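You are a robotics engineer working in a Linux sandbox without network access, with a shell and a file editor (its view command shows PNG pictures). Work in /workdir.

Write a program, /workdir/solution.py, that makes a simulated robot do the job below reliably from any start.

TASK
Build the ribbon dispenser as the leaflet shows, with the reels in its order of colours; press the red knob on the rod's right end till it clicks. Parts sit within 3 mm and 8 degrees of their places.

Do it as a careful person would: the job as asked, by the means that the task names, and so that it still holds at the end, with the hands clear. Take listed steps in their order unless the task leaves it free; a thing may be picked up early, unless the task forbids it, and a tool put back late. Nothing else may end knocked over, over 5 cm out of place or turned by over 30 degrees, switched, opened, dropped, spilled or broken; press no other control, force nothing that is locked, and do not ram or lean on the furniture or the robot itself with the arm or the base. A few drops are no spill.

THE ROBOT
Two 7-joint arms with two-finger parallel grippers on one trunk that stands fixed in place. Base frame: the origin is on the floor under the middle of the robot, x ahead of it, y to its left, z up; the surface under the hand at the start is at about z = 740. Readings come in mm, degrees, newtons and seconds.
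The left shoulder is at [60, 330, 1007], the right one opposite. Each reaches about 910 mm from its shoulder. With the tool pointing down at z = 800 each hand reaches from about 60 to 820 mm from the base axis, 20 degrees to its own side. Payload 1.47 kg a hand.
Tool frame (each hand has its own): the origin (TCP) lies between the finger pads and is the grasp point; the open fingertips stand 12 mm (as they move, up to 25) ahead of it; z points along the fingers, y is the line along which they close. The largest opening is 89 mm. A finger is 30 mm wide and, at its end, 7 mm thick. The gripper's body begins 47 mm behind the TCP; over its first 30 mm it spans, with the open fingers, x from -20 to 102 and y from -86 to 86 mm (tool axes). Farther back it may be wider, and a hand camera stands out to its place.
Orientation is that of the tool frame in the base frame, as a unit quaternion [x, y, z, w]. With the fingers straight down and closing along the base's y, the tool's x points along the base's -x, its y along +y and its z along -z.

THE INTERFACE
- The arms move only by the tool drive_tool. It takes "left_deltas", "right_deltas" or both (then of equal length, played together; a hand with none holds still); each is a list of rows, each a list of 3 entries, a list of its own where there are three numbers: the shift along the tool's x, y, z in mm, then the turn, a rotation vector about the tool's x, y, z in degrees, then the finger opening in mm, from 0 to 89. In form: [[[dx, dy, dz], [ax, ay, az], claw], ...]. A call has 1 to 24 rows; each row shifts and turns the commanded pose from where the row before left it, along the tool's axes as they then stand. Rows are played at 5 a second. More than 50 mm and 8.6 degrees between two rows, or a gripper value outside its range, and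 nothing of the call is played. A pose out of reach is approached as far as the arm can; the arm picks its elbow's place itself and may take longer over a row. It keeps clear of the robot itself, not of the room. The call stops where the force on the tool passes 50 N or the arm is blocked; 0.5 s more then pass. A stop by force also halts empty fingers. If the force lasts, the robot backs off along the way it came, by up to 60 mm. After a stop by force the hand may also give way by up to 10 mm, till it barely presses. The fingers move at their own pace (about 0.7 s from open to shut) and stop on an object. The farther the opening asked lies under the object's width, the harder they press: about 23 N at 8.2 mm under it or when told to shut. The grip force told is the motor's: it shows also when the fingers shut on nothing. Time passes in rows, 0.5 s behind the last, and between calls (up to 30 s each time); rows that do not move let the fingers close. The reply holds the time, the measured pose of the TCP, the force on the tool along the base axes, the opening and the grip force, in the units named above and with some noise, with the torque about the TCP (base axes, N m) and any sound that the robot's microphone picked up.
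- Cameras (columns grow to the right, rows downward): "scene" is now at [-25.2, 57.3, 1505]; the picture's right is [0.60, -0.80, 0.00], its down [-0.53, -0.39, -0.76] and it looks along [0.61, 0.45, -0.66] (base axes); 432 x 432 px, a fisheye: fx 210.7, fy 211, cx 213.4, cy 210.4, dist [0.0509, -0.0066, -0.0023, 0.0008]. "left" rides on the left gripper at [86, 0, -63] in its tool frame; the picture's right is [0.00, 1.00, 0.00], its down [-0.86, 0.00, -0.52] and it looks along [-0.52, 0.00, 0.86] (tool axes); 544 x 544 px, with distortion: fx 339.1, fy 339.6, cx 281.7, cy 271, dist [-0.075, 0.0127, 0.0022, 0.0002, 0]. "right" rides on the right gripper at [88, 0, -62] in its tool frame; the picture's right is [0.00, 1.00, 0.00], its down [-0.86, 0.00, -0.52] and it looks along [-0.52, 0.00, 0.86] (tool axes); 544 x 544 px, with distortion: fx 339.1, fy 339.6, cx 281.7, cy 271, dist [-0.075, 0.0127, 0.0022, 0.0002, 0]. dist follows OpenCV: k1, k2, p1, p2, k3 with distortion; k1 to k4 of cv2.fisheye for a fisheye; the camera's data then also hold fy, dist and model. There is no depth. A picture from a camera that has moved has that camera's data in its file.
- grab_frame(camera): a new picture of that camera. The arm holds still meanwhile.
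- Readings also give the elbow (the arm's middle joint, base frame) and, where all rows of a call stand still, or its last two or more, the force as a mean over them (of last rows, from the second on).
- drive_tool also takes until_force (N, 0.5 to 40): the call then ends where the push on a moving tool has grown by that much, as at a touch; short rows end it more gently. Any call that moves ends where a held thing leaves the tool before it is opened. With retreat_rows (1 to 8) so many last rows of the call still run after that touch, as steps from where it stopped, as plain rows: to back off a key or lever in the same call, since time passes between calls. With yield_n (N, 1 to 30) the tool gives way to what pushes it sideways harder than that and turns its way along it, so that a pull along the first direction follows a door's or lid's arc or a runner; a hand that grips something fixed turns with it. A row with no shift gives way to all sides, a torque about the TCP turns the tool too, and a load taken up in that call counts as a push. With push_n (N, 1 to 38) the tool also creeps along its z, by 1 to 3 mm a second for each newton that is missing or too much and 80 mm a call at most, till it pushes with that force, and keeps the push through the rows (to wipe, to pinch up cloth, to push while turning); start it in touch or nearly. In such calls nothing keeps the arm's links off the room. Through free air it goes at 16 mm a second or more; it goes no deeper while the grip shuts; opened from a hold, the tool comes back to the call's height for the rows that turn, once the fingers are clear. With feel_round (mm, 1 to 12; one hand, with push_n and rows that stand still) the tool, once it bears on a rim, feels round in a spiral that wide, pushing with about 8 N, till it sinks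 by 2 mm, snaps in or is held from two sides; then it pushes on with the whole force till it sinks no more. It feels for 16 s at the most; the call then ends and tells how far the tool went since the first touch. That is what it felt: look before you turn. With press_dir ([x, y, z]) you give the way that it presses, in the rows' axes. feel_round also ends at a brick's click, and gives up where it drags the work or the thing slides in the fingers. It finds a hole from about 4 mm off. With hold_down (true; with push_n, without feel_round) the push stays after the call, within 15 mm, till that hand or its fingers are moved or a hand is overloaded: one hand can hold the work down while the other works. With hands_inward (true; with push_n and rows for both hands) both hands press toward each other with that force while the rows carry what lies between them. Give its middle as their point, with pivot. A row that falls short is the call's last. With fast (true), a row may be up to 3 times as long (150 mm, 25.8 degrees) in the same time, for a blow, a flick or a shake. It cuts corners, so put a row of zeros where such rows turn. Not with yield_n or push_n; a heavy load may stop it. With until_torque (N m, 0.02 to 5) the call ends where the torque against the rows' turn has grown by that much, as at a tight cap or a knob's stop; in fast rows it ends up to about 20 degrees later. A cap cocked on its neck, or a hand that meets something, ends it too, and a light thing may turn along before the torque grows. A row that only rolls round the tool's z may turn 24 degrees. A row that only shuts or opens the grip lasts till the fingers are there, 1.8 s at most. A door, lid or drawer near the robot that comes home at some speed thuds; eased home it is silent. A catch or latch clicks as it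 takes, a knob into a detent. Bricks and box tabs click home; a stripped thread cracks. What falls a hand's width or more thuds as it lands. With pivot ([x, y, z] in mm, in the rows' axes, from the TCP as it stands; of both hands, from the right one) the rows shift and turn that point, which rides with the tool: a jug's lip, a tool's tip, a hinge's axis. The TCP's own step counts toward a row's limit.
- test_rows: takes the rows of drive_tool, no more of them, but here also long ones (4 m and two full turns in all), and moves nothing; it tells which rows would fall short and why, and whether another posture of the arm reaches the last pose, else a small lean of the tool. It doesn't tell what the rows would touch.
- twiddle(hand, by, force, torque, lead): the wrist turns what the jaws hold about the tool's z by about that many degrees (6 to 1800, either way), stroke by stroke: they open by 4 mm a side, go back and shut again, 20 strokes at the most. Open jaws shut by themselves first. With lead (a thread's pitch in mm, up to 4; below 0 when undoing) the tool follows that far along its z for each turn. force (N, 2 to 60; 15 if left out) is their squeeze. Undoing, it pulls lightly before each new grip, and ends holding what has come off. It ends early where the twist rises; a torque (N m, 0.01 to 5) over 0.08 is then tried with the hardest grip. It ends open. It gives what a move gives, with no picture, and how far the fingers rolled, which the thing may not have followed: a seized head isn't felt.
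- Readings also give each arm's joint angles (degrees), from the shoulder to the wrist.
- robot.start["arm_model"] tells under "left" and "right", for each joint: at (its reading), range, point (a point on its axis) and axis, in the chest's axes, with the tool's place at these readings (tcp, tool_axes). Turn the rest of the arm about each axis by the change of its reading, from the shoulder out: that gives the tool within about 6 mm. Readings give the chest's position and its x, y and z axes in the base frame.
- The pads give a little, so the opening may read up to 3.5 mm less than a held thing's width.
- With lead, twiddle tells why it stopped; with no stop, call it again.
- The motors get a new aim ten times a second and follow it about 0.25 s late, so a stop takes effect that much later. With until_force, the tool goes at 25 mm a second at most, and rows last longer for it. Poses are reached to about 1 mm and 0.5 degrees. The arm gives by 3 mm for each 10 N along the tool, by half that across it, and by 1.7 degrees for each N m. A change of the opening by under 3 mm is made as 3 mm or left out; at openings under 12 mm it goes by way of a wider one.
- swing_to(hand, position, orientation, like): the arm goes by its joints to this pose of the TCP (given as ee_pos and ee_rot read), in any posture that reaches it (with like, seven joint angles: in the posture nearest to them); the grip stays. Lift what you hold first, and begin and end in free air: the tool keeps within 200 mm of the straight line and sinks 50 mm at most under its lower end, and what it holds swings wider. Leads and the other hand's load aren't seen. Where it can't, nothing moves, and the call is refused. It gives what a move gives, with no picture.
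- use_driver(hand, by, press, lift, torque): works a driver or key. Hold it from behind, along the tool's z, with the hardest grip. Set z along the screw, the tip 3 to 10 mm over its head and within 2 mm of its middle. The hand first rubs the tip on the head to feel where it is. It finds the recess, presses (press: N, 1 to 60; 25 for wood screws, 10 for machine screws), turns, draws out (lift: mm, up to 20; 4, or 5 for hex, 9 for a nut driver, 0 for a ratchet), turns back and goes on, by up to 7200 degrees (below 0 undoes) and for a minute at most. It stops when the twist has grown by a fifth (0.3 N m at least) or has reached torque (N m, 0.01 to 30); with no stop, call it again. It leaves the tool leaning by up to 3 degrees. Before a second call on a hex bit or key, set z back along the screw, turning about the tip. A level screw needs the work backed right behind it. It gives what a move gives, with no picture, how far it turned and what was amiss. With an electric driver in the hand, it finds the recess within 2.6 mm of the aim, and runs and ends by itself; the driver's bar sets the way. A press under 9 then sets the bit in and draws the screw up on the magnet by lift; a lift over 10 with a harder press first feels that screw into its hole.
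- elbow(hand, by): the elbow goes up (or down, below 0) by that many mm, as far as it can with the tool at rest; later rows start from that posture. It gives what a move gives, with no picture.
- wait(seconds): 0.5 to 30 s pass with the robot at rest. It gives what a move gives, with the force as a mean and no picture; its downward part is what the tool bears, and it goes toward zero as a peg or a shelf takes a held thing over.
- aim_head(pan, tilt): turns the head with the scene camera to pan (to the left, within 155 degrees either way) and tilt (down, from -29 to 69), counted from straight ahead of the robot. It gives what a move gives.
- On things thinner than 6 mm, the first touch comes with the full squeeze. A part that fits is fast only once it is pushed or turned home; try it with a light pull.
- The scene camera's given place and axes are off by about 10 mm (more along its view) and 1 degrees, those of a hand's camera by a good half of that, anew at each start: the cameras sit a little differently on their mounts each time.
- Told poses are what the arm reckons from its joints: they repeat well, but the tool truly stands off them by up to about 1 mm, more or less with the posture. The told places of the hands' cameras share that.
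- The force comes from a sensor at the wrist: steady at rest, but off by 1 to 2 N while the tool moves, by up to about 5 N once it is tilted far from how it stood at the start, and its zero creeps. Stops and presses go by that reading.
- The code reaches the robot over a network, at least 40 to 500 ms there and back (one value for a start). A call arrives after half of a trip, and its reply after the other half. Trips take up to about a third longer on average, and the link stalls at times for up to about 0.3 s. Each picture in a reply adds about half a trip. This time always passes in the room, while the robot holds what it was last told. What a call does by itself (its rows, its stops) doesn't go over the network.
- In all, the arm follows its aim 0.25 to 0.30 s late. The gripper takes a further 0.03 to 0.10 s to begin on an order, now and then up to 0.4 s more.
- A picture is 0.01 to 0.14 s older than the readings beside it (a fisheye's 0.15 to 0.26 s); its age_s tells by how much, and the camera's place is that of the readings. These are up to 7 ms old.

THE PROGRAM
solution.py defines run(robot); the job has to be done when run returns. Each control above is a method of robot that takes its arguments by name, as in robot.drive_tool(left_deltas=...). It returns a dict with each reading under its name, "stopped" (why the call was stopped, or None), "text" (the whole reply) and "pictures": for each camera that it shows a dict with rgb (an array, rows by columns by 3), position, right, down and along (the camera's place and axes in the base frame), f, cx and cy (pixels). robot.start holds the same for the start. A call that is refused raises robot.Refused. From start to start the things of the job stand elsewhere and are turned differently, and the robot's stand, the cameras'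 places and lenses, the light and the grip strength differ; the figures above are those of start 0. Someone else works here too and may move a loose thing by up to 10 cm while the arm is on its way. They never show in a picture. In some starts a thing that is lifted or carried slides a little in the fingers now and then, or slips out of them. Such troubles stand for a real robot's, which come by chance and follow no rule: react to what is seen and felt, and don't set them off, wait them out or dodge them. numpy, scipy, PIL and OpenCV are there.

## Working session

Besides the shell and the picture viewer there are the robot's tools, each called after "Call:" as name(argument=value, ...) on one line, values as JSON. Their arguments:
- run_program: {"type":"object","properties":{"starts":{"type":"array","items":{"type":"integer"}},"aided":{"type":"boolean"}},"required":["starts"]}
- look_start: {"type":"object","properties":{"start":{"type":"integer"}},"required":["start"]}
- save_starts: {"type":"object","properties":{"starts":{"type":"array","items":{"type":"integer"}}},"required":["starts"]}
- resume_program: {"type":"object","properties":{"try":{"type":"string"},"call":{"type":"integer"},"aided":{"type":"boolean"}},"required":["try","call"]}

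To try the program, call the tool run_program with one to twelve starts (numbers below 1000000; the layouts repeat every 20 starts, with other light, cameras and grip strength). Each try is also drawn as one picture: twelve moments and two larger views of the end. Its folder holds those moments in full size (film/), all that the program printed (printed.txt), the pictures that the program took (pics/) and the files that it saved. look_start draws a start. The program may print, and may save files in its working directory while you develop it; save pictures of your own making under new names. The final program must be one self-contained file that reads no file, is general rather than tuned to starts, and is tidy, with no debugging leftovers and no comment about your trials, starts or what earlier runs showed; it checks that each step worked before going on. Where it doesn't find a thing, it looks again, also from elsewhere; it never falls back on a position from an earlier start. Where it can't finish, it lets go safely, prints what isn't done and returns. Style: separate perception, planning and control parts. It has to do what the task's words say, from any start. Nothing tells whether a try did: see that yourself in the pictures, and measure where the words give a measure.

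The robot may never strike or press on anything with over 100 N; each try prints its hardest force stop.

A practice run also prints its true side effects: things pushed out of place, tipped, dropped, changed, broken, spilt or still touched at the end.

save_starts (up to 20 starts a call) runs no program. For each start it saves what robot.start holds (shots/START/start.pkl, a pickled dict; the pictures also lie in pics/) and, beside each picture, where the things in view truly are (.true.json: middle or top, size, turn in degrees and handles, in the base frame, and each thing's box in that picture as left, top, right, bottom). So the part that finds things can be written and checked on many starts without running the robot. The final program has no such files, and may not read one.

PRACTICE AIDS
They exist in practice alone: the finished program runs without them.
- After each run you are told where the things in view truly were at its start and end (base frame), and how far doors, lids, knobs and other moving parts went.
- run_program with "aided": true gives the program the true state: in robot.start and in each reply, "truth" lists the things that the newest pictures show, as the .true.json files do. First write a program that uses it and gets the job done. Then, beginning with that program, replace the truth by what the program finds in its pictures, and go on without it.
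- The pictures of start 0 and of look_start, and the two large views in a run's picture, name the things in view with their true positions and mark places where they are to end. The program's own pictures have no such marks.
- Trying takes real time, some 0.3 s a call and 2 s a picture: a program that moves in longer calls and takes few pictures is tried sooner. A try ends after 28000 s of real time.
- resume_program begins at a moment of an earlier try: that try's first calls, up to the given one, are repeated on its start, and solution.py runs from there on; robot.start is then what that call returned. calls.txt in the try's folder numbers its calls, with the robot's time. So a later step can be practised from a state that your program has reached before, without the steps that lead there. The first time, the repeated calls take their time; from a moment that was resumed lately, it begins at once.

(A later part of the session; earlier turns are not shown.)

Call:
run_program(starts=[90,95,100,101,102,103,104,105,106,107,108,109], aided=true)

```text
start 90: the program ran to its end; ended at 1494 s after 645 calls; force stops 0; side effects: none; picture: runs/029_start90/film.png
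truly, at the start (base frame, mm): dispenser board middle [652.0, 121.0, 750.0], turned -95.0 degrees; end cheek middle [577.0, -79.0, 771.0], turned -14.0 degrees; reel divider middle [544.0, -55.0, 771.0], turned -14.0 degrees; reel divider middle [618.0, -74.0, 771.0], turned -14.0 degrees; reel divider middle [655.0, -83.0, 771.0], turned -14.0 degrees; reel divider middle [728.0, -101.0, 771.0], turned -14.0 degrees; end cheek middle [688.0, -107.0, 771.0], turned -14.0 degrees; ribbon reel middle [607.0, 354.0, 778.0], turned 3.0 degrees; ribbon reel middle [445.0, 345.0, 778.0], turned -177.0 degrees; ribbon reel middle [661.0, 357.0, 778.0], turned -177.0 degrees; ribbon reel middle [553.0, 351.0, 778.0], turned -177.0 degrees; ribbon reel middle [499.0, 348.0, 778.0], turned -177.0 degrees; reel rod middle [481.0, 157.0, 764.0], turned -180.0 degrees; guide bar middle [417.0, 154.0, 764.0], turned -180.0 degrees; rod knob middle [449.0, 154.0, 759.0], turned -180.0 degrees; upright holder middle [636.0, -78.0, 747.0], turned -14.0 degrees
truly, at the end (base frame, mm): dispenser board middle [592.0, 102.0, 750.0], turned -66.0 degrees; end cheek middle [620.0, 30.0, 771.0], turned -66.0 degrees; reel divider middle [584.0, 149.0, 771.0], turned 114.0 degrees; reel divider middle [596.0, 121.0, 771.0], turned -66.0 degrees; reel divider middle [609.0, 93.0, 771.0], turned 114.0 degrees; reel divider middle [622.0, 65.0, 771.0], turned -66.0 degrees; end cheek middle [557.0, 172.0, 771.0], turned -66.0 degrees; ribbon reel middle [578.0, 162.0, 784.0], turned -156.0 degrees; ribbon reel middle [590.0, 135.0, 784.0], turned -156.0 degrees; ribbon reel middle [602.0, 107.0, 784.0], turned 18.0 degrees; ribbon reel middle [615.0, 78.0, 784.0], turned 24.0 degrees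; ribbon reel middle [627.0, 50.0, 784.0], turned -156.0 degrees; reel rod middle [601.0, 109.0, 783.0], turned -156.0 degrees; guide bar middle [564.0, 89.0, 767.0], turned 24.0 degrees; rod knob middle [640.0, 24.0, 783.0], turned 25.0 degrees; thimble middle [442.0, -440.0, 751.0], turned 90.0 degrees
truly, parts that move: teal mailer right inner wall turns from 90 (shut) to 0 (open) degrees: -0 at the start, -0 to -0 on the way, -0 at the end; teal mailer right front ear turns from 90 (shut) to 0 (open) degrees: -0 at the start, -0 to -0 on the way, -0 at the end
[645 1494] end real 3280 cpu 305

start 95: the program ran to its end; ended at 998 s after 485 calls; force stops 0; side effects: none; picture: runs/029_start95/film.png
truly, at the start (base frame, mm): dispenser board middle [623.0, 115.0, 750.0], turned -79.0 degrees; end cheek middle [523.0, -106.0, 771.0], turned 8.0 degrees; reel divider middle [484.0, -96.0, 771.0], turned 8.0 degrees; reel divider middle [559.0, -86.0, 771.0], turned 8.0 degrees; reel divider middle [597.0, -80.0, 771.0], turned 8.0 degrees; reel divider middle [672.0, -70.0, 771.0], turned 8.0 degrees; end cheek middle [636.0, -90.0, 771.0], turned 8.0 degrees; ribbon reel middle [639.0, 296.0, 778.0], turned 3.0 degrees; ribbon reel middle [477.0, 286.0, 778.0], turned -177.0 degrees; ribbon reel middle [693.0, 299.0, 778.0], turned -177.0 degrees; ribbon reel middle [585.0, 293.0, 778.0], turned -177.0 degrees; ribbon reel middle [531.0, 290.0, 778.0], turned -177.0 degrees; reel rod middle [515.0, 94.0, 764.0], turned 171.0 degrees; guide bar middle [451.0, 102.0, 764.0], turned 170.0 degrees; rod knob middle [483.0, 97.0, 759.0], turned 171.0 degrees; sewing tray middle [582.0, -260.0, 754.0], turned 0.0 degrees
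truly, at the end (base frame, mm): dispenser board middle [624.0, 75.0, 750.0], turned -74.0 degrees; end cheek middle [643.0, -1.0, 771.0], turned -73.0 degrees; reel divider middle [622.0, 123.0, 771.0], turned -74.0 degrees; reel divider middle [631.0, 93.0, 771.0], turned -74.0 degrees; reel divider middle [639.0, 63.0, 771.0], turned -74.0 degrees; reel divider middle [648.0, 33.0, 771.0], turned -74.0 degrees; end cheek middle [599.0, 148.0, 771.0], turned -74.0 degrees; ribbon reel middle [618.0, 137.0, 784.0], turned -164.0 degrees; ribbon reel middle [626.0, 107.0, 784.0], turned -164.0 degrees; ribbon reel middle [635.0, 77.0, 784.0], turned 16.0 degrees; ribbon reel middle [644.0, 48.0, 784.0], turned -164.0 degrees; ribbon reel middle [652.0, 19.0, 784.0], turned 16.0 degrees; reel rod middle [634.0, 80.0, 783.0], turned -164.0 degrees; guide bar middle [595.0, 65.0, 767.0], turned 16.0 degrees; rod knob middle [661.0, -10.0, 783.0], turned -164.0 degrees; bobbin middle [452.0, -370.0, 759.0], turned 90.0 degrees
truly, parts that move: teal mailer right inner wall turns from 90 (shut) to 0 (open) degrees: -0 at the start, -0 to -0 on the way, -0 at the end
[485 998] end real 2317 cpu 199

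start 100: the program ran to its end; ended at 1071 s after 479 calls; force stops 0; side effects: none; picture: runs/029_start100/film.png
truly, at the start (base frame, mm): dispenser board middle [458.0, 187.0, 750.0], turned 71.0 degrees; end cheek middle [352.0, -88.0, 771.0], turned -5.0 degrees; reel divider middle [316.0, -70.0, 771.0], turned -5.0 degrees; reel divider middle [392.0, -77.0, 771.0], turned -5.0 degrees; reel divider middle [429.0, -80.0, 771.0], turned -5.0 degrees; reel divider middle [505.0, -87.0, 771.0], turned -5.0 degrees; end cheek middle [466.0, -98.0, 771.0], turned -5.0 degrees; ribbon reel middle [527.0, 353.0, 778.0], turned -3.0 degrees; ribbon reel middle [365.0, 363.0, 778.0], turned 177.0 degrees; ribbon reel middle [581.0, 350.0, 778.0], turned 177.0 degrees; ribbon reel middle [473.0, 357.0, 778.0], turned 177.0 degrees; ribbon reel middle [419.0, 360.0, 778.0], turned 177.0 degrees; reel rod middle [309.0, 137.0, 764.0], turned -177.0 degrees; guide bar middle [245.0, 130.0, 764.0], turned -177.0 degrees; rod knob middle [277.0, 132.0, 759.0], turned -177.0 degrees; upright holder middle [411.0, -78.0, 747.0], turned -5.0 degrees
truly, at the end (base frame, mm): dispenser board middle [458.0, 166.0, 750.0], turned -82.0 degrees; end cheek middle [466.0, 89.0, 771.0], turned -82.0 degrees; reel divider middle [463.0, 214.0, 771.0], turned -81.0 degrees; reel divider middle [467.0, 183.0, 771.0], turned 99.0 degrees; reel divider middle [472.0, 153.0, 771.0], turned 99.0 degrees; reel divider middle [476.0, 122.0, 771.0], turned 99.0 degrees; end cheek middle [443.0, 243.0, 771.0], turned -82.0 degrees; ribbon reel middle [460.0, 228.0, 784.0], turned -172.0 degrees; ribbon reel middle [465.0, 198.0, 784.0], turned -172.0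 degrees; ribbon reel middle [469.0, 167.0, 784.0], turned 9.0 degrees; ribbon reel middle [474.0, 137.0, 784.0], turned 8.0 degrees; ribbon reel middle [478.0, 106.0, 784.0], turned -172.0 degrees; reel rod middle [469.0, 171.0, 783.0], turned -172.0 degrees; guide bar middle [427.0, 163.0, 767.0], turned 8.0 degrees; rod knob middle [482.0, 78.0, 783.0], turned -172.0 degrees; teal mailer right wall top middle [347.0, 518.0, 741.0], turned to -0.0 degrees (shut 90.0, open 0.0)
truly, parts that move: teal mailer right lid wing turns from 90 (shut) to 0 (open) degrees: 0 at the start, 0 to 0 on the way, 0 at the end; teal mailer right inner wall turns from 90 (shut) to 0 (open) degrees: -0 at the start, -0 to -0 on the way, -0 at the end; teal mailer right wall top turns from 90 (shut) to 0 (open) degrees: -0 at the start, -0 to -0 on the way, -0 at the end
[479 1070] end real 2458 cpu 180

start 101: the program ran to its end; ended at 1889 s after 969 calls; force stops 0; side effects: none; picture: runs/029_start101/film.png
truly, at the start (base frame, mm): dispenser board middle [543.0, 64.0, 750.0], turned -71.0 degrees; end cheek middle [414.0, -155.0, 771.0], turned 6.0 degrees; reel divider middle [375.0, -144.0, 771.0], turned 6.0 degrees; reel divider middle [450.0, -136.0, 771.0], turned 6.0 degrees; reel divider middle [488.0, -131.0, 771.0], turned 6.0 degrees; reel divider middle [563.0, -123.0, 771.0], turned 6.0 degrees; end cheek middle [527.0, -142.0, 771.0], turned 6.0 degrees; ribbon reel middle [571.0, 263.0, 778.0], turned -10.0 degrees; ribbon reel middle [412.0, 292.0, 778.0], turned 170.0 degrees; ribbon reel middle [625.0, 254.0, 778.0], turned 170.0 degrees; ribbon reel middle [518.0, 273.0, 778.0], turned 170.0 degrees; ribbon reel middle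 [465.0, 282.0, 778.0], turned 170.0 degrees; reel rod middle [417.0, 101.0, 764.0], turned -166.0 degrees; guide bar middle [356.0, 83.0, 764.0], turned -166.0 degrees; rod knob middle [387.0, 90.0, 759.0], turned -166.0 degrees; upright holder middle [469.0, -134.0, 747.0], turned 6.0 degrees
truly, at the end (base frame, mm): dispenser board middle [543.0, 65.0, 750.0], turned -71.0 degrees; end cheek middle [565.0, -9.0, 771.0], turned -71.0 degrees; reel divider middle [538.0, 112.0, 771.0], turned 109.0 degrees; reel divider middle [548.0, 83.0, 771.0], turned -71.0 degrees; reel divider middle [558.0, 54.0, 771.0], turned -71.0 degrees; reel divider middle [568.0, 25.0, 771.0], turned -71.0 degrees; end cheek middle [514.0, 137.0, 771.0], turned -71.0 degrees; ribbon reel middle [533.0, 128.0, 784.0], turned -161.0 degrees; ribbon reel middle [543.0, 97.0, 784.0], turned -161.0 degrees; ribbon reel middle [553.0, 69.0, 784.0], turned 19.0 degrees; ribbon reel middle [563.0, 39.0, 784.0], turned 36.0 degrees; ribbon reel middle [574.0, 10.0, 784.0], turned -161.0 degrees; reel rod middle [425.0, 102.0, 759.0], turned -118.0 degrees; guide bar middle [350.0, 3.0, 747.0], turned 82.0 degrees; bobbin middle [352.0, -370.0, 759.0], turned 90.0 degrees; teal mailer right inner wall middle [397.0, 438.0, 741.0], turned to -0.0 degrees (shut 90.0, open 0.0)
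truly, parts that move: teal mailer right inner wall turns from 90 (shut) to 0 (open) degrees: -0 at the start, -0 to -0 on the way, -0 at the end
Stopped: too much has gone wrong, and now the rod is astray. Not done: 1 x rod, 1 x knob, 1 x bar, the knob's click.
[969 1888] end real 3866 cpu 582

start 102: the program ran to its end; ended at 987 s after 492 calls; force stops 0; side effects: none; picture: runs/029_start102/film.png
truly, at the start (base frame, mm): dispenser board middle [480.0, -6.0, 750.0], turned 52.0 degrees; end cheek middle [293.0, -220.0, 771.0], turned -9.0 degrees; reel divider middle [257.0, -199.0, 771.0], turned -9.0 degrees; reel divider middle [333.0, -211.0, 771.0], turned -9.0 degrees; reel divider middle [370.0, -217.0, 771.0], turned -9.0 degrees; reel divider middle [445.0, -228.0, 771.0], turned -9.0 degrees; end cheek middle [405.0, -237.0, 771.0], turned -9.0 degrees; ribbon reel middle [520.0, 202.0, 778.0], turned -10.0 degrees; ribbon reel middle [360.0, 229.0, 778.0], turned 170.0 degrees; ribbon reel middle [573.0, 193.0, 778.0], turned 170.0 degrees; ribbon reel middle [467.0, 211.0, 778.0], turned 170.0 degrees; ribbon reel middle [414.0, 220.0, 778.0], turned 170.0 degrees; reel rod middle [320.0, 5.0, 764.0], turned -170.0 degrees; guide bar middle [257.0, -9.0, 764.0], turned -170.0 degrees; rod knob middle [289.0, -3.0, 759.0], turned -170.0 degrees; reel holder middle [467.0, 211.0, 747.0], turned -10.0 degrees
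truly, at the end (base frame, mm): dispenser board middle [480.0, -5.0, 750.0], turned -90.0 degrees; end cheek middle [476.0, -83.0, 771.0], turned -90.0 degrees; reel divider middle [491.0, 41.0, 771.0], turned 90.0 degrees; reel divider middle [491.0, 10.0, 771.0], turned 90.0 degrees; reel divider middle [491.0, -21.0, 771.0], turned 90.0 degrees; reel divider middle [491.0, -52.0, 771.0], turned 90.0 degrees; end cheek middle [476.0, 72.0, 771.0], turned -90.0 degrees; ribbon reel middle [491.0, 55.0, 784.0], turned 180.0 degrees; ribbon reel middle [491.0, 25.0, 784.0], turned 180.0 degrees; ribbon reel middle [491.0, -7.0, 784.0], turned 0.0 degrees; ribbon reel middle [491.0, -37.0, 784.0], turned 0.0 degrees; ribbon reel middle [490.0, -69.0, 784.0], turned 180.0 degrees; reel rod middle [491.0, -3.0, 783.0], turned 180.0 degrees; guide bar middle [449.0, -5.0, 767.0], turned 0.0 degrees; rod knob middle [490.0, -97.0, 783.0], turned 4.0 degrees; bobbin middle [302.0, -470.0, 759.0], turned 90.0 degrees
truly, parts that move: teal mailer lid turns from 90 (shut) to 0 (open) degrees: -0 at the start, -0 to -0 on the way, -0 at the end; teal mailer right inner wall turns from 90 (shut) to 0 (open) degrees: -0 at the start, -0 to -0 on the way, -0 at the end; teal mailer right lid wing turns from 90 (shut) to 0 (open) degrees: 0 at the start, 0 to 0 on the way, 0 at the end
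[492 987] end real 2357 cpu 179

start 103: the program ran to its end; ended at 991 s after 473 calls; force stops 0; side effects: none; picture: runs/029_start103/film.png
truly, at the start (base frame, mm): dispenser board middle [534.0, 140.0, 750.0], turned -179.0 degrees; end cheek middle [406.0, -115.0, 771.0], turned -19.0 degrees; reel divider middle [375.0, -88.0, 771.0], turned -19.0 degrees; reel divider middle [447.0, -113.0, 771.0], turned -19.0 degrees; reel divider middle [483.0, -125.0, 771.0], turned -19.0 degrees; reel divider middle [555.0, -149.0, 771.0], turned -19.0 degrees; end cheek middle [514.0, -151.0, 771.0], turned -19.0 degrees; ribbon reel middle [541.0, 306.0, 778.0], turned 17.0 degrees; ribbon reel middle [386.0, 258.0, 778.0], turned -163.0 degrees; ribbon reel middle [593.0, 322.0, 778.0], turned -163.0 degrees; ribbon reel middle [490.0, 290.0, 778.0], turned -163.0 degrees; ribbon reel middle [438.0, 274.0, 778.0], turned -163.0 degrees; reel rod middle [388.0, 86.0, 764.0], turned 168.0 degrees; guide bar middle [325.0, 97.0, 764.0], turned 168.0 degrees; rod knob middle [356.0, 90.0, 759.0], turned 168.0 degrees; reel holder middle [490.0, 290.0, 747.0], turned 17.0 degrees
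truly, at the end (base frame, mm): dispenser board middle [504.0, 121.0, 750.0], turned -90.0 degrees; end cheek middle [500.0, 43.0, 771.0], turned -90.0 degrees; reel divider middle [515.0, 167.0, 771.0], turned -90.0 degrees; reel divider middle [515.0, 136.0, 771.0], turned -90.0 degrees; reel divider middle [515.0, 105.0, 771.0], turned 90.0 degrees; reel divider middle [515.0, 74.0, 771.0], turned 90.0 degrees; end cheek middle [500.0, 199.0, 771.0], turned -90.0 degrees; ribbon reel middle [515.0, 183.0, 784.0], turned -180.0 degrees; ribbon reel middle [515.0, 152.0, 784.0], turned 0.0 degrees; ribbon reel middle [515.0, 121.0, 784.0], turned -180.0 degrees; ribbon reel middle [515.0, 89.0, 784.0], turned 180.0 degrees; ribbon reel middle [515.0, 60.0, 784.0], turned -180.0 degrees; reel rod middle [514.0, 124.0, 784.0], turned -180.0 degrees; guide bar middle [473.0, 122.0, 767.0], turned 0.0 degrees; rod knob middle [515.0, 30.0, 784.0], turned -1.0 degrees; bobbin middle [352.0, -370.0, 759.0], turned 90.0 degrees
truly, parts that move: teal mailer right back ear turns from 90 (shut) to 0 (open) degrees: 0 at the start, 0 to 0 on the way, 0 at the end; teal mailer right lid wing turns from 90 (shut) to 0 (open) degrees: 0 at the start, 0 to 0 on the way, 0 at the end
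[473 991] end real 2316 cpu 187

start 104: the program ran to its end; ended at 995 s after 478 calls; force stops 0; side effects: none; picture: runs/029_start104/film.png
truly, at the start (base frame, mm): dispenser board middle [490.0, 156.0, 750.0], turned -28.0 degrees; end cheek middle [316.0, -102.0, 771.0], turned 3.0 degrees; reel divider middle [277.0, -90.0, 771.0], turned 3.0 degrees; reel divider middle [353.0, -85.0, 771.0], turned 3.0 degrees; reel divider middle [391.0, -83.0, 771.0], turned 3.0 degrees; reel divider middle [466.0, -79.0, 771.0], turned 3.0 degrees; end cheek middle [429.0, -96.0, 771.0], turned 3.0 degrees; ribbon reel middle [479.0, 335.0, 778.0], turned -17.0 degrees; ribbon reel middle [325.0, 384.0, 778.0], turned 163.0 degrees; ribbon reel middle [531.0, 319.0, 778.0], turned 162.0 degrees; ribbon reel middle [428.0, 351.0, 778.0], turned 163.0 degrees; ribbon reel middle [376.0, 368.0, 778.0], turned 163.0 degrees; reel rod middle [311.0, 121.0, 764.0], turned -170.0 degrees; guide bar middle [248.0, 107.0, 764.0], turned -170.0 degrees; rod knob middle [280.0, 113.0, 759.0], turned -170.0 degrees; upright holder middle [372.0, -84.0, 747.0], turned 3.0 degrees
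truly, at the end (base frame, mm): dispenser board middle [476.0, 136.0, 750.0], turned -90.0 degrees; end cheek middle [472.0, 59.0, 771.0], turned -90.0 degrees; reel divider middle [487.0, 183.0, 771.0], turned -90.0 degrees; reel divider middle [487.0, 152.0, 771.0], turned -90.0 degrees; reel divider middle [487.0, 121.0, 771.0], turned -90.0 degrees; reel divider middle [487.0, 90.0, 771.0], turned -90.0 degrees; end cheek middle [471.0, 214.0, 771.0], turned -90.0 degrees; ribbon reel middle [486.0, 198.0, 784.0], turned -180.0 degrees; ribbon reel middle [486.0, 168.0, 784.0], turned 0.0 degrees; ribbon reel middle [487.0, 136.0, 784.0], turned -168.0 degrees; ribbon reel middle [487.0, 105.0, 784.0], turned -180.0 degrees; ribbon reel middle [487.0, 74.0, 784.0], turned -180.0 degrees; reel rod middle [486.0, 139.0, 783.0], turned -180.0 degrees; guide bar middle [445.0, 138.0, 767.0], turned 0.0 degrees; rod knob middle [487.0, 45.0, 783.0], turned 180.0 degrees; teal mailer right wall top middle [347.0, 518.0, 741.0], turned to -0.0 degrees (shut 90.0, open 0.0)
truly, parts that move: teal mailer right outer wall turns from 90 (shut) to 0 (open) degrees: -0 at the start, -0 to -0 on the way, -0 at the end; teal mailer right inner wall turns from 90 (shut) to 0 (open) degrees: -0 at the start, -0 to -0 on the way, -0 at the end; teal mailer right lid wing turns from 90 (shut) to 0 (open) degrees: 0 at the start, 0 to 0 on the way, 0 at the end; teal mailer right wall top turns from 90 (shut) to 0 (open) degrees: -0 at the start, -0 to -0 on the way, -0 at the end
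[478 994] end real 2379 cpu 169

start 105: the program ran to its end; ended at 1119 s after 489 calls; force stops 0; side effects: none; picture: runs/029_start105/film.png
truly, at the start (base frame, mm): dispenser board middle [496.0, 69.0, 750.0], turned 84.0 degrees; end cheek middle [400.0, -172.0, 771.0], turned -6.0 degrees; reel divider middle [364.0, -153.0, 771.0], turned -6.0 degrees; reel divider middle [440.0, -161.0, 771.0], turned -6.0 degrees; reel divider middle [478.0, -166.0, 771.0], turned -6.0 degrees; reel divider middle [553.0, -174.0, 771.0], turned -6.0 degrees; end cheek middle [514.0, -185.0, 771.0], turned -6.0 degrees; ribbon reel middle [508.0, 214.0, 778.0], turned -4.0 degrees; ribbon reel middle [347.0, 226.0, 778.0], turned 176.0 degrees; ribbon reel middle [562.0, 210.0, 778.0], turned 176.0 degrees; ribbon reel middle [455.0, 218.0, 778.0], turned 176.0 degrees; ribbon reel middle [401.0, 222.0, 778.0], turned 176.0 degrees; reel rod middle [381.0, 17.0, 764.0], turned -170.0 degrees; guide bar middle [319.0, 2.0, 764.0], turned -170.0 degrees; rod knob middle [350.0, 8.0, 759.0], turned -169.0 degrees; upright holder middle [459.0, -164.0, 747.0], turned -6.0 degrees
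truly, at the end (base frame, mm): dispenser board middle [498.0, 69.0, 750.0], turned -90.0 degrees; end cheek middle [494.0, -8.0, 771.0], turned -90.0 degrees; reel divider middle [509.0, 115.0, 771.0], turned 90.0 degrees; reel divider middle [509.0, 84.0, 771.0], turned 90.0 degrees; reel divider middle [509.0, 53.0, 771.0], turned 90.0 degrees; reel divider middle [509.0, 22.0, 771.0], turned 90.0 degrees; end cheek middle [494.0, 146.0, 771.0], turned -90.0 degrees; ribbon reel middle [509.0, 131.0, 784.0], turned -180.0 degrees; ribbon reel middle [509.0, 101.0, 784.0], turned -180.0 degrees; ribbon reel middle [509.0, 68.0, 784.0], turned 25.0 degrees; ribbon reel middle [509.0, 38.0, 784.0], turned 0.0 degrees; ribbon reel middle [509.0, 8.0, 784.0], turned -180.0 degrees; reel rod middle [508.0, 71.0, 784.0], turned -180.0 degrees; guide bar middle [467.0, 69.0, 767.0], turned 0.0 degrees; rod knob middle [508.0, -22.0, 784.0], turned 179.0 degrees; bobbin middle [352.0, -420.0, 759.0], turned 90.0 degrees
truly, parts that move: teal mailer right inner wall turns from 90 (shut) to 0 (open) degrees: -0 at the start, -0 to -0 on the way, -0 at the end; teal mailer right back ear turns from 90 (shut) to 0 (open) degrees: 0 at the start, 0 to 0 on the way, 0 at the end
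[489 1119] end real 2752 cpu 184

start 106: the program ran to its end; ended at 982 s after 494 calls; force stops 0; side effects: none; picture: runs/029_start106/film.png
truly, at the start (base frame, mm): dispenser board middle [645.0, 24.0, 750.0], turned -74.0 degrees; end cheek middle [475.0, -171.0, 771.0], turned -15.0 degrees; reel divider middle [442.0, -147.0, 771.0], turned -15.0 degrees; reel divider middle [515.0, -166.0, 771.0], turned -15.0 degrees; reel divider middle [552.0, -176.0, 771.0], turned -15.0 degrees; reel divider middle [625.0, -196.0, 771.0], turned -15.0 degrees; end cheek middle [585.0, -201.0, 771.0], turned -15.0 degrees; ribbon reel middle [616.0, 226.0, 778.0], turned 0.0 degrees; ribbon reel middle [454.0, 227.0, 778.0], turned 180.0 degrees; ribbon reel middle [670.0, 226.0, 778.0], turned 180.0 degrees; ribbon reel middle [562.0, 226.0, 778.0], turned 180.0 degrees; ribbon reel middle [508.0, 227.0, 778.0], turned 180.0 degrees; reel rod middle [526.0, 56.0, 764.0], turned -172.0 degrees; guide bar middle [463.0, 44.0, 764.0], turned -172.0 degrees; rod knob middle [495.0, 48.0, 759.0], turned -172.0 degrees; upright holder middle [534.0, -171.0, 747.0], turned -15.0 degrees
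truly, at the end (base frame, mm): dispenser board middle [614.0, 22.0, 750.0], turned -82.0 degrees; end cheek middle [620.0, -56.0, 771.0], turned -82.0 degrees; reel divider middle [619.0, 69.0, 771.0], turned 97.0 degrees; reel divider middle [623.0, 39.0, 771.0], turned 98.0 degrees; reel divider middle [627.0, 8.0, 771.0], turned 98.0 degrees; reel divider middle [631.0, -23.0, 771.0], turned 98.0 degrees; end cheek middle [599.0, 98.0, 771.0], turned -82.0 degrees; ribbon reel middle [617.0, 83.0, 784.0], turned -172.0 degrees; ribbon reel middle [621.0, 53.0, 784.0], turned -172.0 degrees; ribbon reel middle [625.0, 23.0, 784.0], turned 8.0 degrees; ribbon reel middle [629.0, -8.0, 784.0], turned 8.0 degrees; ribbon reel middle [633.0, -40.0, 784.0], turned 8.0 degrees; reel rod middle [624.0, 26.0, 784.0], turned -172.0 degrees; guide bar middle [583.0, 16.0, 767.0], turned 8.0 degrees; rod knob middle [636.0, -67.0, 784.0], turned -172.0 degrees; bobbin middle [452.0, -420.0, 759.0], turned 90.0 degrees
[494 982] end real 2547 cpu 183

start 107: the program ran to its end; ended at 1027 s after 496 calls; force stops 0; side effects: none; picture: runs/029_start107/film.png
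truly, at the start (base frame, mm): dispenser board middle [470.0, -11.0, 750.0], turned 60.0 degrees; end cheek middle [320.0, -192.0, 771.0], turned -6.0 degrees; reel divider middle [284.0, -173.0, 771.0], turned -6.0 degrees; reel divider middle [360.0, -180.0, 771.0], turned -6.0 degrees; reel divider middle [398.0, -184.0, 771.0], turned -6.0 degrees; reel divider middle [473.0, -192.0, 771.0], turned -6.0 degrees; end cheek middle [434.0, -203.0, 771.0], turned -6.0 degrees; ribbon reel middle [431.0, 149.0, 778.0], turned -4.0 degrees; ribbon reel middle [269.0, 161.0, 778.0], turned 176.0 degrees; ribbon reel middle [485.0, 145.0, 778.0], turned 176.0 degrees; ribbon reel middle [377.0, 153.0, 778.0], turned 176.0 degrees; ribbon reel middle [323.0, 157.0, 778.0], turned 176.0 degrees; reel rod middle [332.0, 0.0, 764.0], turned -178.0 degrees; guide bar middle [268.0, -5.0, 764.0], turned -178.0 degrees; rod knob middle [300.0, -4.0, 759.0], turned -178.0 degrees; reel holder middle [377.0, 153.0, 747.0], turned -4.0 degrees
truly, at the end (base frame, mm): dispenser board middle [472.0, -12.0, 750.0], turned -90.0 degrees; end cheek middle [468.0, -90.0, 771.0], turned -89.0 degrees; reel divider middle [482.0, 35.0, 771.0], turned 90.0 degrees; reel divider middle [483.0, 2.0, 771.0], turned 90.0 degrees; reel divider middle [483.0, -28.0, 771.0], turned 90.0 degrees; reel divider middle [483.0, -59.0, 771.0], turned 90.0 degrees; end cheek middle [467.0, 65.0, 771.0], turned -89.0 degrees; ribbon reel middle [482.0, 49.0, 784.0], turned -180.0 degrees; ribbon reel middle [482.0, 17.0, 784.0], turned 2.0 degrees; ribbon reel middle [483.0, -14.0, 784.0], turned 180.0 degrees; ribbon reel middle [483.0, -44.0, 784.0], turned 0.0 degrees; ribbon reel middle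 [483.0, -75.0, 784.0], turned -180.0 degrees; reel rod middle [483.0, -9.0, 784.0], turned -179.0 degrees; guide bar middle [440.0, -13.0, 767.0], turned 1.0 degrees; rod knob middle [484.0, -103.0, 784.0], turned -179.0 degrees; bobbin middle [302.0, -470.0, 759.0], turned 90.0 degrees
truly, parts that move: teal mailer lid turns from 90 (shut) to 0 (open) degrees: -0 at the start, -0 to -0 on the way, -0 at the end; teal mailer right inner wall turns from 90 (shut) to 0 (open) degrees: -0 at the start, -0 to -0 on the way, -0 at the end; teal mailer right back ear turns from 90 (shut) to 0 (open) degrees: 0 at the start, 0 to 0 on the way, 0 at the end; teal mailer right lid wing turns from 90 (shut) to 0 (open) degrees: 0 at the start, 0 to 0 on the way, 0 at the end
[496 1027] end real 2497 cpu 191

start 108: the program ran to its end; ended at 898 s after 476 calls; force stops 0; side effects: none; picture: runs/029_start108/film.png
truly, at the start (base frame, mm): dispenser board middle [539.0, -49.0, 750.0], turned -99.0 degrees; end cheek middle [440.0, -252.0, 771.0], turned -11.0 degrees; reel divider middle [406.0, -230.0, 771.0], turned -11.0 degrees; reel divider middle [480.0, -245.0, 771.0], turned -11.0 degrees; reel divider middle [518.0, -252.0, 771.0], turned -11.0 degrees; reel divider middle [592.0, -267.0, 771.0], turned -11.0 degrees; end cheek middle [552.0, -275.0, 771.0], turned -11.0 degrees; ribbon reel middle [529.0, 128.0, 778.0], turned -10.0 degrees; ribbon reel middle [369.0, 156.0, 778.0], turned 170.0 degrees; ribbon reel middle [582.0, 119.0, 778.0], turned 170.0 degrees; ribbon reel middle [476.0, 137.0, 778.0], turned 170.0 degrees; ribbon reel middle [423.0, 146.0, 778.0], turned 170.0 degrees; reel rod middle [372.0, -47.0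, 764.0], turned 178.0 degrees; guide bar middle [308.0, -48.0, 764.0], turned 178.0 degrees; rod knob middle [340.0, -49.0, 759.0], turned 178.0 degrees; reel holder middle [476.0, 137.0, 747.0], turned -10.0 degrees
truly, at the end (base frame, mm): dispenser board middle [541.0, -47.0, 750.0], turned -99.0 degrees; end cheek middle [525.0, -122.0, 771.0], turned -99.0 degrees; reel divider middle [560.0, -3.0, 771.0], turned 81.0 degrees; reel divider middle [555.0, -33.0, 771.0], turned 81.0 degrees; reel divider middle [550.0, -64.0, 771.0], turned 81.0 degrees; reel divider middle [545.0, -94.0, 771.0], turned 81.0 degrees; end cheek middle [550.0, 31.0, 771.0], turned -99.0 degrees; ribbon reel middle [562.0, 11.0, 784.0], turned 171.0 degrees; ribbon reel middle [557.0, -18.0, 784.0], turned 171.0 degrees; ribbon reel middle [552.0, -49.0, 784.0], turned -8.0 degrees; ribbon reel middle [547.0, -80.0, 784.0], turned 171.0 degrees; ribbon reel middle [542.0, -111.0, 784.0], turned -9.0 degrees; reel rod middle [552.0, -46.0, 783.0], turned 171.0 degrees; guide bar middle [511.0, -41.0, 767.0], turned -9.0 degrees; rod knob middle [537.0, -139.0, 783.0], turned 170.0 degrees; teal mailer middle [397.0, 455.0, 741.0], turned -90.0 degrees
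truly, parts that move: teal mailer back wall turns from 90 (shut) to 0 (open) degrees: -0 at the start, -0 to -0 on the way, -0 at the end; teal mailer right wall top turns from 90 (shut) to 0 (open) degrees: -0 at the start, -0 to -0 on the way, -0 at the end; teal mailer right inner wall turns from 90 (shut) to 0 (open) degrees: -0 at the start, -0 to -0 on the way, -0 at the end; teal mailer right lid wing turns from 90 (shut) to 0 (open) degrees: 0 at the start, 0 to 0 on the way, 0 at the end
[476 898] end real 2418 cpu 170

start 109: the program ran to its end; ended at 1015 s after 477 calls; force stops 0; side effects: none; picture: runs/029_start109/film.png
truly, at the start (base frame, mm): dispenser board middle [479.0, 35.0, 750.0], turned 161.0 degrees; end cheek middle [414.0, -195.0, 771.0], turned -5.0 degrees; reel divider middle [377.0, -177.0, 771.0], turned -5.0 degrees; reel divider middle [453.0, -184.0, 771.0], turned -5.0 degrees; reel divider middle [491.0, -187.0, 771.0], turned -5.0 degrees; reel divider middle [567.0, -194.0, 771.0], turned -5.0 degrees; end cheek middle [527.0, -205.0, 771.0], turned -5.0 degrees; ribbon reel middle [455.0, 178.0, 778.0], turned -14.0 degrees; ribbon reel middle [297.0, 217.0, 778.0], turned 166.0 degrees; ribbon reel middle [507.0, 164.0, 778.0], turned 166.0 degrees; ribbon reel middle [402.0, 191.0, 778.0], turned 166.0 degrees; ribbon reel middle [350.0, 204.0, 778.0], turned 166.0 degrees; reel rod middle [328.0, -25.0, 764.0], turned -168.0 degrees; guide bar middle [266.0, -41.0, 764.0], turned -168.0 degrees; rod knob middle [297.0, -34.0, 759.0], turned -168.0 degrees; upright holder middle [472.0, -185.0, 747.0], turned -5.0 degrees
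truly, at the end (base frame, mm): dispenser board middle [481.0, 16.0, 750.0], turned -90.0 degrees; end cheek middle [477.0, -62.0, 771.0], turned -90.0 degrees; reel divider middle [492.0, 62.0, 771.0], turned 90.0 degrees; reel divider middle [492.0, 31.0, 771.0], turned 90.0 degrees; reel divider middle [492.0, 0.0, 771.0], turned 90.0 degrees; reel divider middle [492.0, -31.0, 771.0], turned 90.0 degrees; end cheek middle [476.0, 93.0, 771.0], turned -90.0 degrees; ribbon reel middle [491.0, 76.0, 784.0], turned -180.0 degrees; ribbon reel middle [492.0, 47.0, 784.0], turned -179.0 degrees; ribbon reel middle [492.0, 16.0, 784.0], turned -166.0 degrees; ribbon reel middle [492.0, -15.0, 784.0], turned -180.0 degrees; ribbon reel middle [492.0, -47.0, 784.0], turned -180.0 degrees; reel rod middle [491.0, 18.0, 784.0], turned -180.0 degrees; guide bar middle [449.0, 16.0, 767.0], turned 0.0 degrees; rod knob middle [491.0, -76.0, 784.0], turned 180.0 degrees; bobbin middle [302.0, -470.0, 759.0], turned 90.0 degrees
truly, parts that move: teal mailer right inner wall turns from 90 (shut) to 0 (open) degrees: -0 at the start, -0 to -0 on the way, -0 at the end; teal mailer right back ear turns from 90 (shut) to 0 (open) degrees: 0 at the start, 0 to 0 on the way, 0 at the end; teal mailer right lid wing turns from 90 (shut) to 0 (open) degrees: 0 at the start, 0 to 0 on the way, 0 at the end
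[477 1014] end real 2547 cpu 178
```

```bash
cd /workdir; for s in 101 90; do echo "--- $s"; grep -E "DROP|SLIP|seek|SWING|== (hand_on|search|drag|recover|fetch rod)|STOP [^ds]|sees.*False|gauge.*False|follow.*False" runs/029_start$s/log.txt | cut -c1-190 | head -60; done;  for r in runs/029_start*/; do echo -n "$(basename $r) "; grep -A6 "gauge.* bar True" $r/log.txt | grep -E "gauge|STOP|l 1[0-9] \{|r 1[0-9] \{|[lr] 2[0-9] \{" | head -3 | sed -E 's/.*bar True//; s/.*\] e /  e /; s/STOP.*//; s/ w [0-9.]+//' | tr '\n' ' '; echo; done
```

```text
--- 101
[100 159] SLIPPED right [531.  99. 853.] stopped in row 13 (right hand): the held thing left the tool; the commanded pose is now the measured one
[100 159] == recover divider real 520 cpu 36
[117 189] seek [107, 110, 114, 117] divider None True [458.5  64.2 748.4] x [-0.19  0.1  -0.98] z [-0.89  0.4   0.21] agree 0.90 truth [459.  64. 748.]
[117 189] == drag divider real 629 cpu 66
[121 233]   l 20 {'push_n': 4} p [475.5  -1.5 764.4] e [ -0.    1.2 -11.8  -0.1   0.2  -0.2] F [-1.4  3.4  6.6] w 0.0 STOP the hand bears on something
[122 235]   l 5  p [474.5  -2.  801.6] e [ -1.    0.7 -14.6  -0.1   0.2  -0.2] F [ 0.2  0.  -0.1] w 0.0 STOP the pose is out of reach
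[122 235] == recover divider real 726 cpu 71
[136 253] seek [126, 129, 133, 136] divider None True [460.5  61.1 748.1] x [-0.18  0.08 -0.98] z [-0.88  0.42  0.2 ] agree 0.81 truth [461.  61. 748.]
[136 253] == drag divider real 809 cpu 101
[140 297]   l 20 {'push_n': 4} p [477.3  -4.5 764.3] e [  0.2   1.8 -11.7  -0.   -0.    0. ] F [-0.4  3.1  4.8] w 0.0 STOP the pose is out of reach
[141 298] == recover divider real 897 cpu 106
[155 318] seek [145, 148, 152, 155] divider None True [462.3  56.1 748.1] x [ 0.18 -0.09  0.98] z [-0.85  0.49  0.2 ] agree 0.83 truth [463.  56. 748.]
[155 318] == drag divider real 983 cpu 138
[159 361]   l 20 {'push_n': 4} p [479.2 -10.7 764.4] e [  1.1   0.1 -10.9   0.1   0.    0.2] F [-1.8  3.8  7.3] w 0.0 STOP the hand bears on something
[160 363]   l 5  p [478.7 -11.3 802.1] e [  0.6  -0.5 -13.2   0.1   0.   -0. ] F [ 0.1  0.  -0.2] w 0.0 STOP the pose is out of reach
[160 363] == recover divider real 1065 cpu 144
[175 382] seek [164, 167, 172, 175] divider None True [462.4  55.3 748.1] x [ 0.18 -0.1   0.98] z [-0.84  0.5   0.2 ] agree 0.82 truth [463.  55. 748.]
[215 538] == recover divider real 1471 cpu 256
[231 564] seek [219, 222, 227, 231] divider None True [462.6  55.4 747.6] x [-0.18  0.1  -0.98] z [-0.84  0.5   0.2 ] agree 0.80 truth [463.  56. 748.]
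[231 564] == drag divider real 1575 cpu 291
[235 608]   l 20 {'push_n': 4} p [477.7 -11.9 768.8] e [-0.7  0.3 -6.4 -0.   0.   0. ] F [ 0.2 -0.1  0.1] w 0.0 STOP the pose is out of reach
[236 609] == recover divider real 1635 cpu 297
[251 629] follow [251, 248] rod holder False [385.6  90.1 739.8] yaw -76.3 moved [0. 0. 0.] agree 0.37 slack [ 0.15  0.07 -0.1  -0.02  0.05 -0.03] [ 0.15  0.07 -0.1  -0.02  0.05 -0.03]
[251 629] == search rod holder real 1668 cpu 301
[255 638] seek [240, 243, 248, 251] divider None True [470.1  31.1 742.8] x [ 0.  0. -1.] z [-0.8  0.6 -0. ] agree 0.81 truth [471.  31. 743.]
[255 638] == drag divider real 1743 cpu 331
[260 679] == recover divider real 1803 cpu 340
[277 702] seek [265, 268, 274, 277] divider None True [478.7  -5.1 742.5] x [-0.01 -0.01  1.  ] z [-0.8   0.6  -0.01] agree 0.84 truth [479.  -5. 743.]
[277 702] == drag divider real 1871 cpu 368
[282 747] == recover divider real 1926 cpu 376
[297 765] seek [286, 289, 294, 297] divider None True [443.5 -38.6 742.5] x [-0.01 -0.01  1.  ] z [-0.8  0.6 -0. ] agree 0.86 truth [444. -38. 743.]
[310 796] == hand_on divider real 2000 cpu 386
[563 1240] == fetch rod real 2925 cpu 477
[566 1252] follow [566] rod holder False [385.6  89.9 739.8] yaw -76.3 moved [0. 0. 0.] agree 0.36 slack [ 0.    0.    0.09  0.01 -0.01 -0.  ]
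[566 1252] == search rod holder real 2947 cpu 479
[575 1272] follow [575] rod holder False [386.   90.5 739.8] yaw 103.8 moved [0. 0. 0.] agree 0.33 slack [-0.   -0.   -0.18  0.01 -0.04  0.  ]
[575 1272] == search rod holder real 2977 cpu 483
[583 1288] follow [583] rod holder False [386.1  90.  739.8] yaw 103.7 moved [0. 0. 0.] agree 0.15 slack [-0.    0.13 -0.31 -0.02 -0.1  -0.04]
[583 1288] == search rod holder real 3005 cpu 488
[590 1302] follow [590] rod holder False [385.8  90.4 739.8] yaw 103.8 moved [0. 0. 0.] agree 0.37 slack [-0.   -0.08 -0.18  0.   -0.07  0.03]
[590 1302] == search rod holder real 3030 cpu 492
[598 1318] follow [598] rod holder False [385.7  90.2 739.8] yaw 103.8 moved [0. 0. 0.] agree 0.38 slack [ 0.    0.01 -0.06  0.   -0.02 -0.  ]
[598 1318] == search rod holder real 3058 cpu 497
[602 1324] == recover rod real 3070 cpu 499
[618 1350] seek [606, 610, 615, 618] rod None True [354.2  88.3 762.3] x [ 0.23 -0.97  0.01] z [-0.    0.01  1.  ] agree 0.41 truth
[627 1373] == fetch rod real 3145 cpu 511
[687 1466] sees [687] rod False [-0.1  -0.31  0.16 -0.03  0.03 -0.09] agree 0.13
[688 1468] == recover rod real 3274 cpu 521
[705 1490] seek [692, 696, 702, 705] rod None True [353.4  89.1 763.6] x [ 0.23 -0.97  0.01] z [-0.    0.01  1.  ] agree 0.34 truth
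[714 1511] == fetch rod real 3321 cpu 533
[722 1532] sees [722] rod False [ 0.1  -0.84  0.23  0.01  0.53 -0.26] agree 0.16
[726 1539]   l 11  p [300.9 177.8 834.3] e [21.3  6.   2.8 16.   0.   0.1] F [ 1.2  0.2 -0.5] w 88.7 STOP the pose is out of reach
[732 1547]   l 11  p [302.7 233.3 868.6] e [23.1 61.5 37.1  9.5  0.9 -8. ] F [ 1.2  0.1 -0.6] w 88.7 STOP the pose is out of reach
[738 1555]   l 11  p [302.9 233.1 869.3] e [23.3 61.3 37.8  9.2  1.  -8.2] F [ 1.3 -0.1 -0.1] w 88.7 STOP the pose is out of reach
[785 1623] == recover rod real 3419 cpu 545
[801 1644] seek [789, 792, 798, 801] rod None True [353.6  88.9 763.1] x [ 0.23 -0.97  0.02] z [-0.    0.02  1.  ] agree 0.32 truth
[810 1665] == fetch rod real 3460 cpu 557
[822 1691] == hand_on rod real 3487 cpu 564
--- 90
[179 341] SLIPPED right [624.  33. 872.] stopped in row 9 (right hand): the held thing left the tool; the commanded pose is now the measured one
[179 341] == recover divider real 1084 cpu 52
[198 380] seek [186, 190, 195, 198] divider None True [597.6 -11.4 749.6] x [ 0.15 -0.43  0.89] z [-0.84 -0.53 -0.12] agree 0.79 truth [598. -11. 750.]
[198 380] == drag divider real 1193 cpu 72
[202 413]   r 20 {'push_n': 4} p [667.3  -8.8 764.2] e [ -0.2   0.1 -18.2  -0.   -0.    0.1] F [-1.5 -0.4  1.7] w 0.0 STOP the pose is out of reach
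[203 415] == recover divider real 1252 cpu 75
[217 444] seek [207, 210, 214, 217] divider None True [610.5 -13.4 748.4] x [-0.12  0.33 -0.94] z [-0.81 -0.57 -0.1 ] agree 0.74 truth [610. -14. 749.]
[217 444] == drag divider real 1333 cpu 96
[222 483]   r 15 {'push_n': 4} p [660.  -10.5 767.2] e [ -0.6   0.  -15.1   0.2   0.3   0.4] F [-0.2  0.3 -1.1] w 0.0 STOP the pose is out of reach
[223 485] == recover divider real 1398 cpu 100
[239 522] seek [228, 231, 236, 239] divider None True [619.8 -15.9 742.4] x [ 0.01 -0.01 -1.  ] z [-0.82 -0.58 -0.  ] agree 0.72 truth [620. -16. 743.]
[239 522] == drag divider real 1514 cpu 126
[246 570] == recover divider real 1562 cpu 130
[262 607] seek [251, 254, 259, 262] divider None True [650.  -14.7 742.9] x [-0.  0.  1.] z [-0.81 -0.58 -0.  ] agree 0.83 truth [650. -15. 743.]
[284 684] == hand_on divider real 1753 cpu 167
[284 684] == recover divider real 1753 cpu 167
[304 727] seek [294, 297, 301, 304] divider None True [419.5 -20.8 742.5] x [-0.01  0.01  1.  ] z [-0.81 -0.58 -0.  ] agree 0.84 truth [419. -21. 743.]
[316 761] == hand_on divider real 1881 cpu 185
[518 1208] == fetch rod real 2703 cpu 262
029_start100  [ 0.34 -0.03  2.36  0.    0.17  0.09] agree 0.54 0.68   e [-0.5  0.6  2.9  0.1  0.1 -0. ] F [-0.3  0.1  0.8]  
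029_start101 
029_start102  [ 3.12  0.11 -0.47  0.   -0.8  -0.05] agree 0.40 0.62   e [ 0.7 -0.6  1.7 -0.2 -0.7 -0.3] F [-0.1  0.3  0.9]  
029_start103  [-0.04 -0.04 -0.09  0.    0.39  0.15] agree 0.75 0.61   e [ 0.2  0.6  3.1 -0.5  0.2  0.1] F [-0.7  0.5 -0.3]  
029_start104  [ 0.84 -0.09  1.12 -0.   -0.12  0.18] agree 0.65 0.58   e [-0.3  0.8  3.4  0.  -0.1  0.1] F [-0.7 -0.5  0.7]  
029_start105  [0.16 0.03 1.42 0.   0.26 0.15] agree 0.83 0.73   e [ 0.5 -0.1  3.5  0.4  0.1 -0.2] F [-0.6 -1.1  0.2]  
029_start106  [-0.06 -0.05  0.21 -0.    0.97 -0.05] agree 0.53 0.62   e [ 0.7 -1.1  2.8  0.4  0.4  0.1] F [-0.6 -0.6  3.1]  
029_start107  [ 2.86 -0.19 -2.33 -0.01  2.18 -0.46] agree 0.53 0.50   e [-0.3 -0.3  1.8  0.3  0.7 -0.1] F [-0.1  0.2  1.3]  
029_start108  [ 0.19  0.   -0.22  0.   -0.06  0.2 ] agree 0.72 0.56   e [ 0.3  0.3  2.8 -0.2 -0.2 -0. ] F [-0.2 -0.8 -0.1]  
029_start109  [-0.76  0.07  0.81  0.    1.26  0.15] agree 0.50 0.60   e [-0.3  0.7  4.   0.3 -0.1 -0.1] F [-0.7 -1.8  0.3]  
029_start90  [-0.11 -0.04  2.39  0.    0.14 -0.1 ] agree 0.46 0.70   e [ 0.3 -0.4  4.  -0.1  0.2 -0.2] F [ 0.7 -1.6  1.3]  
029_start95  [0.1  0.03 1.54 0.   0.1  0.  ] agree 0.61 0.54   e [ 0.3 -0.2  3.2 -0.1 -0.1  0.1] F [-0.7 -0.6  0.5]  
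```

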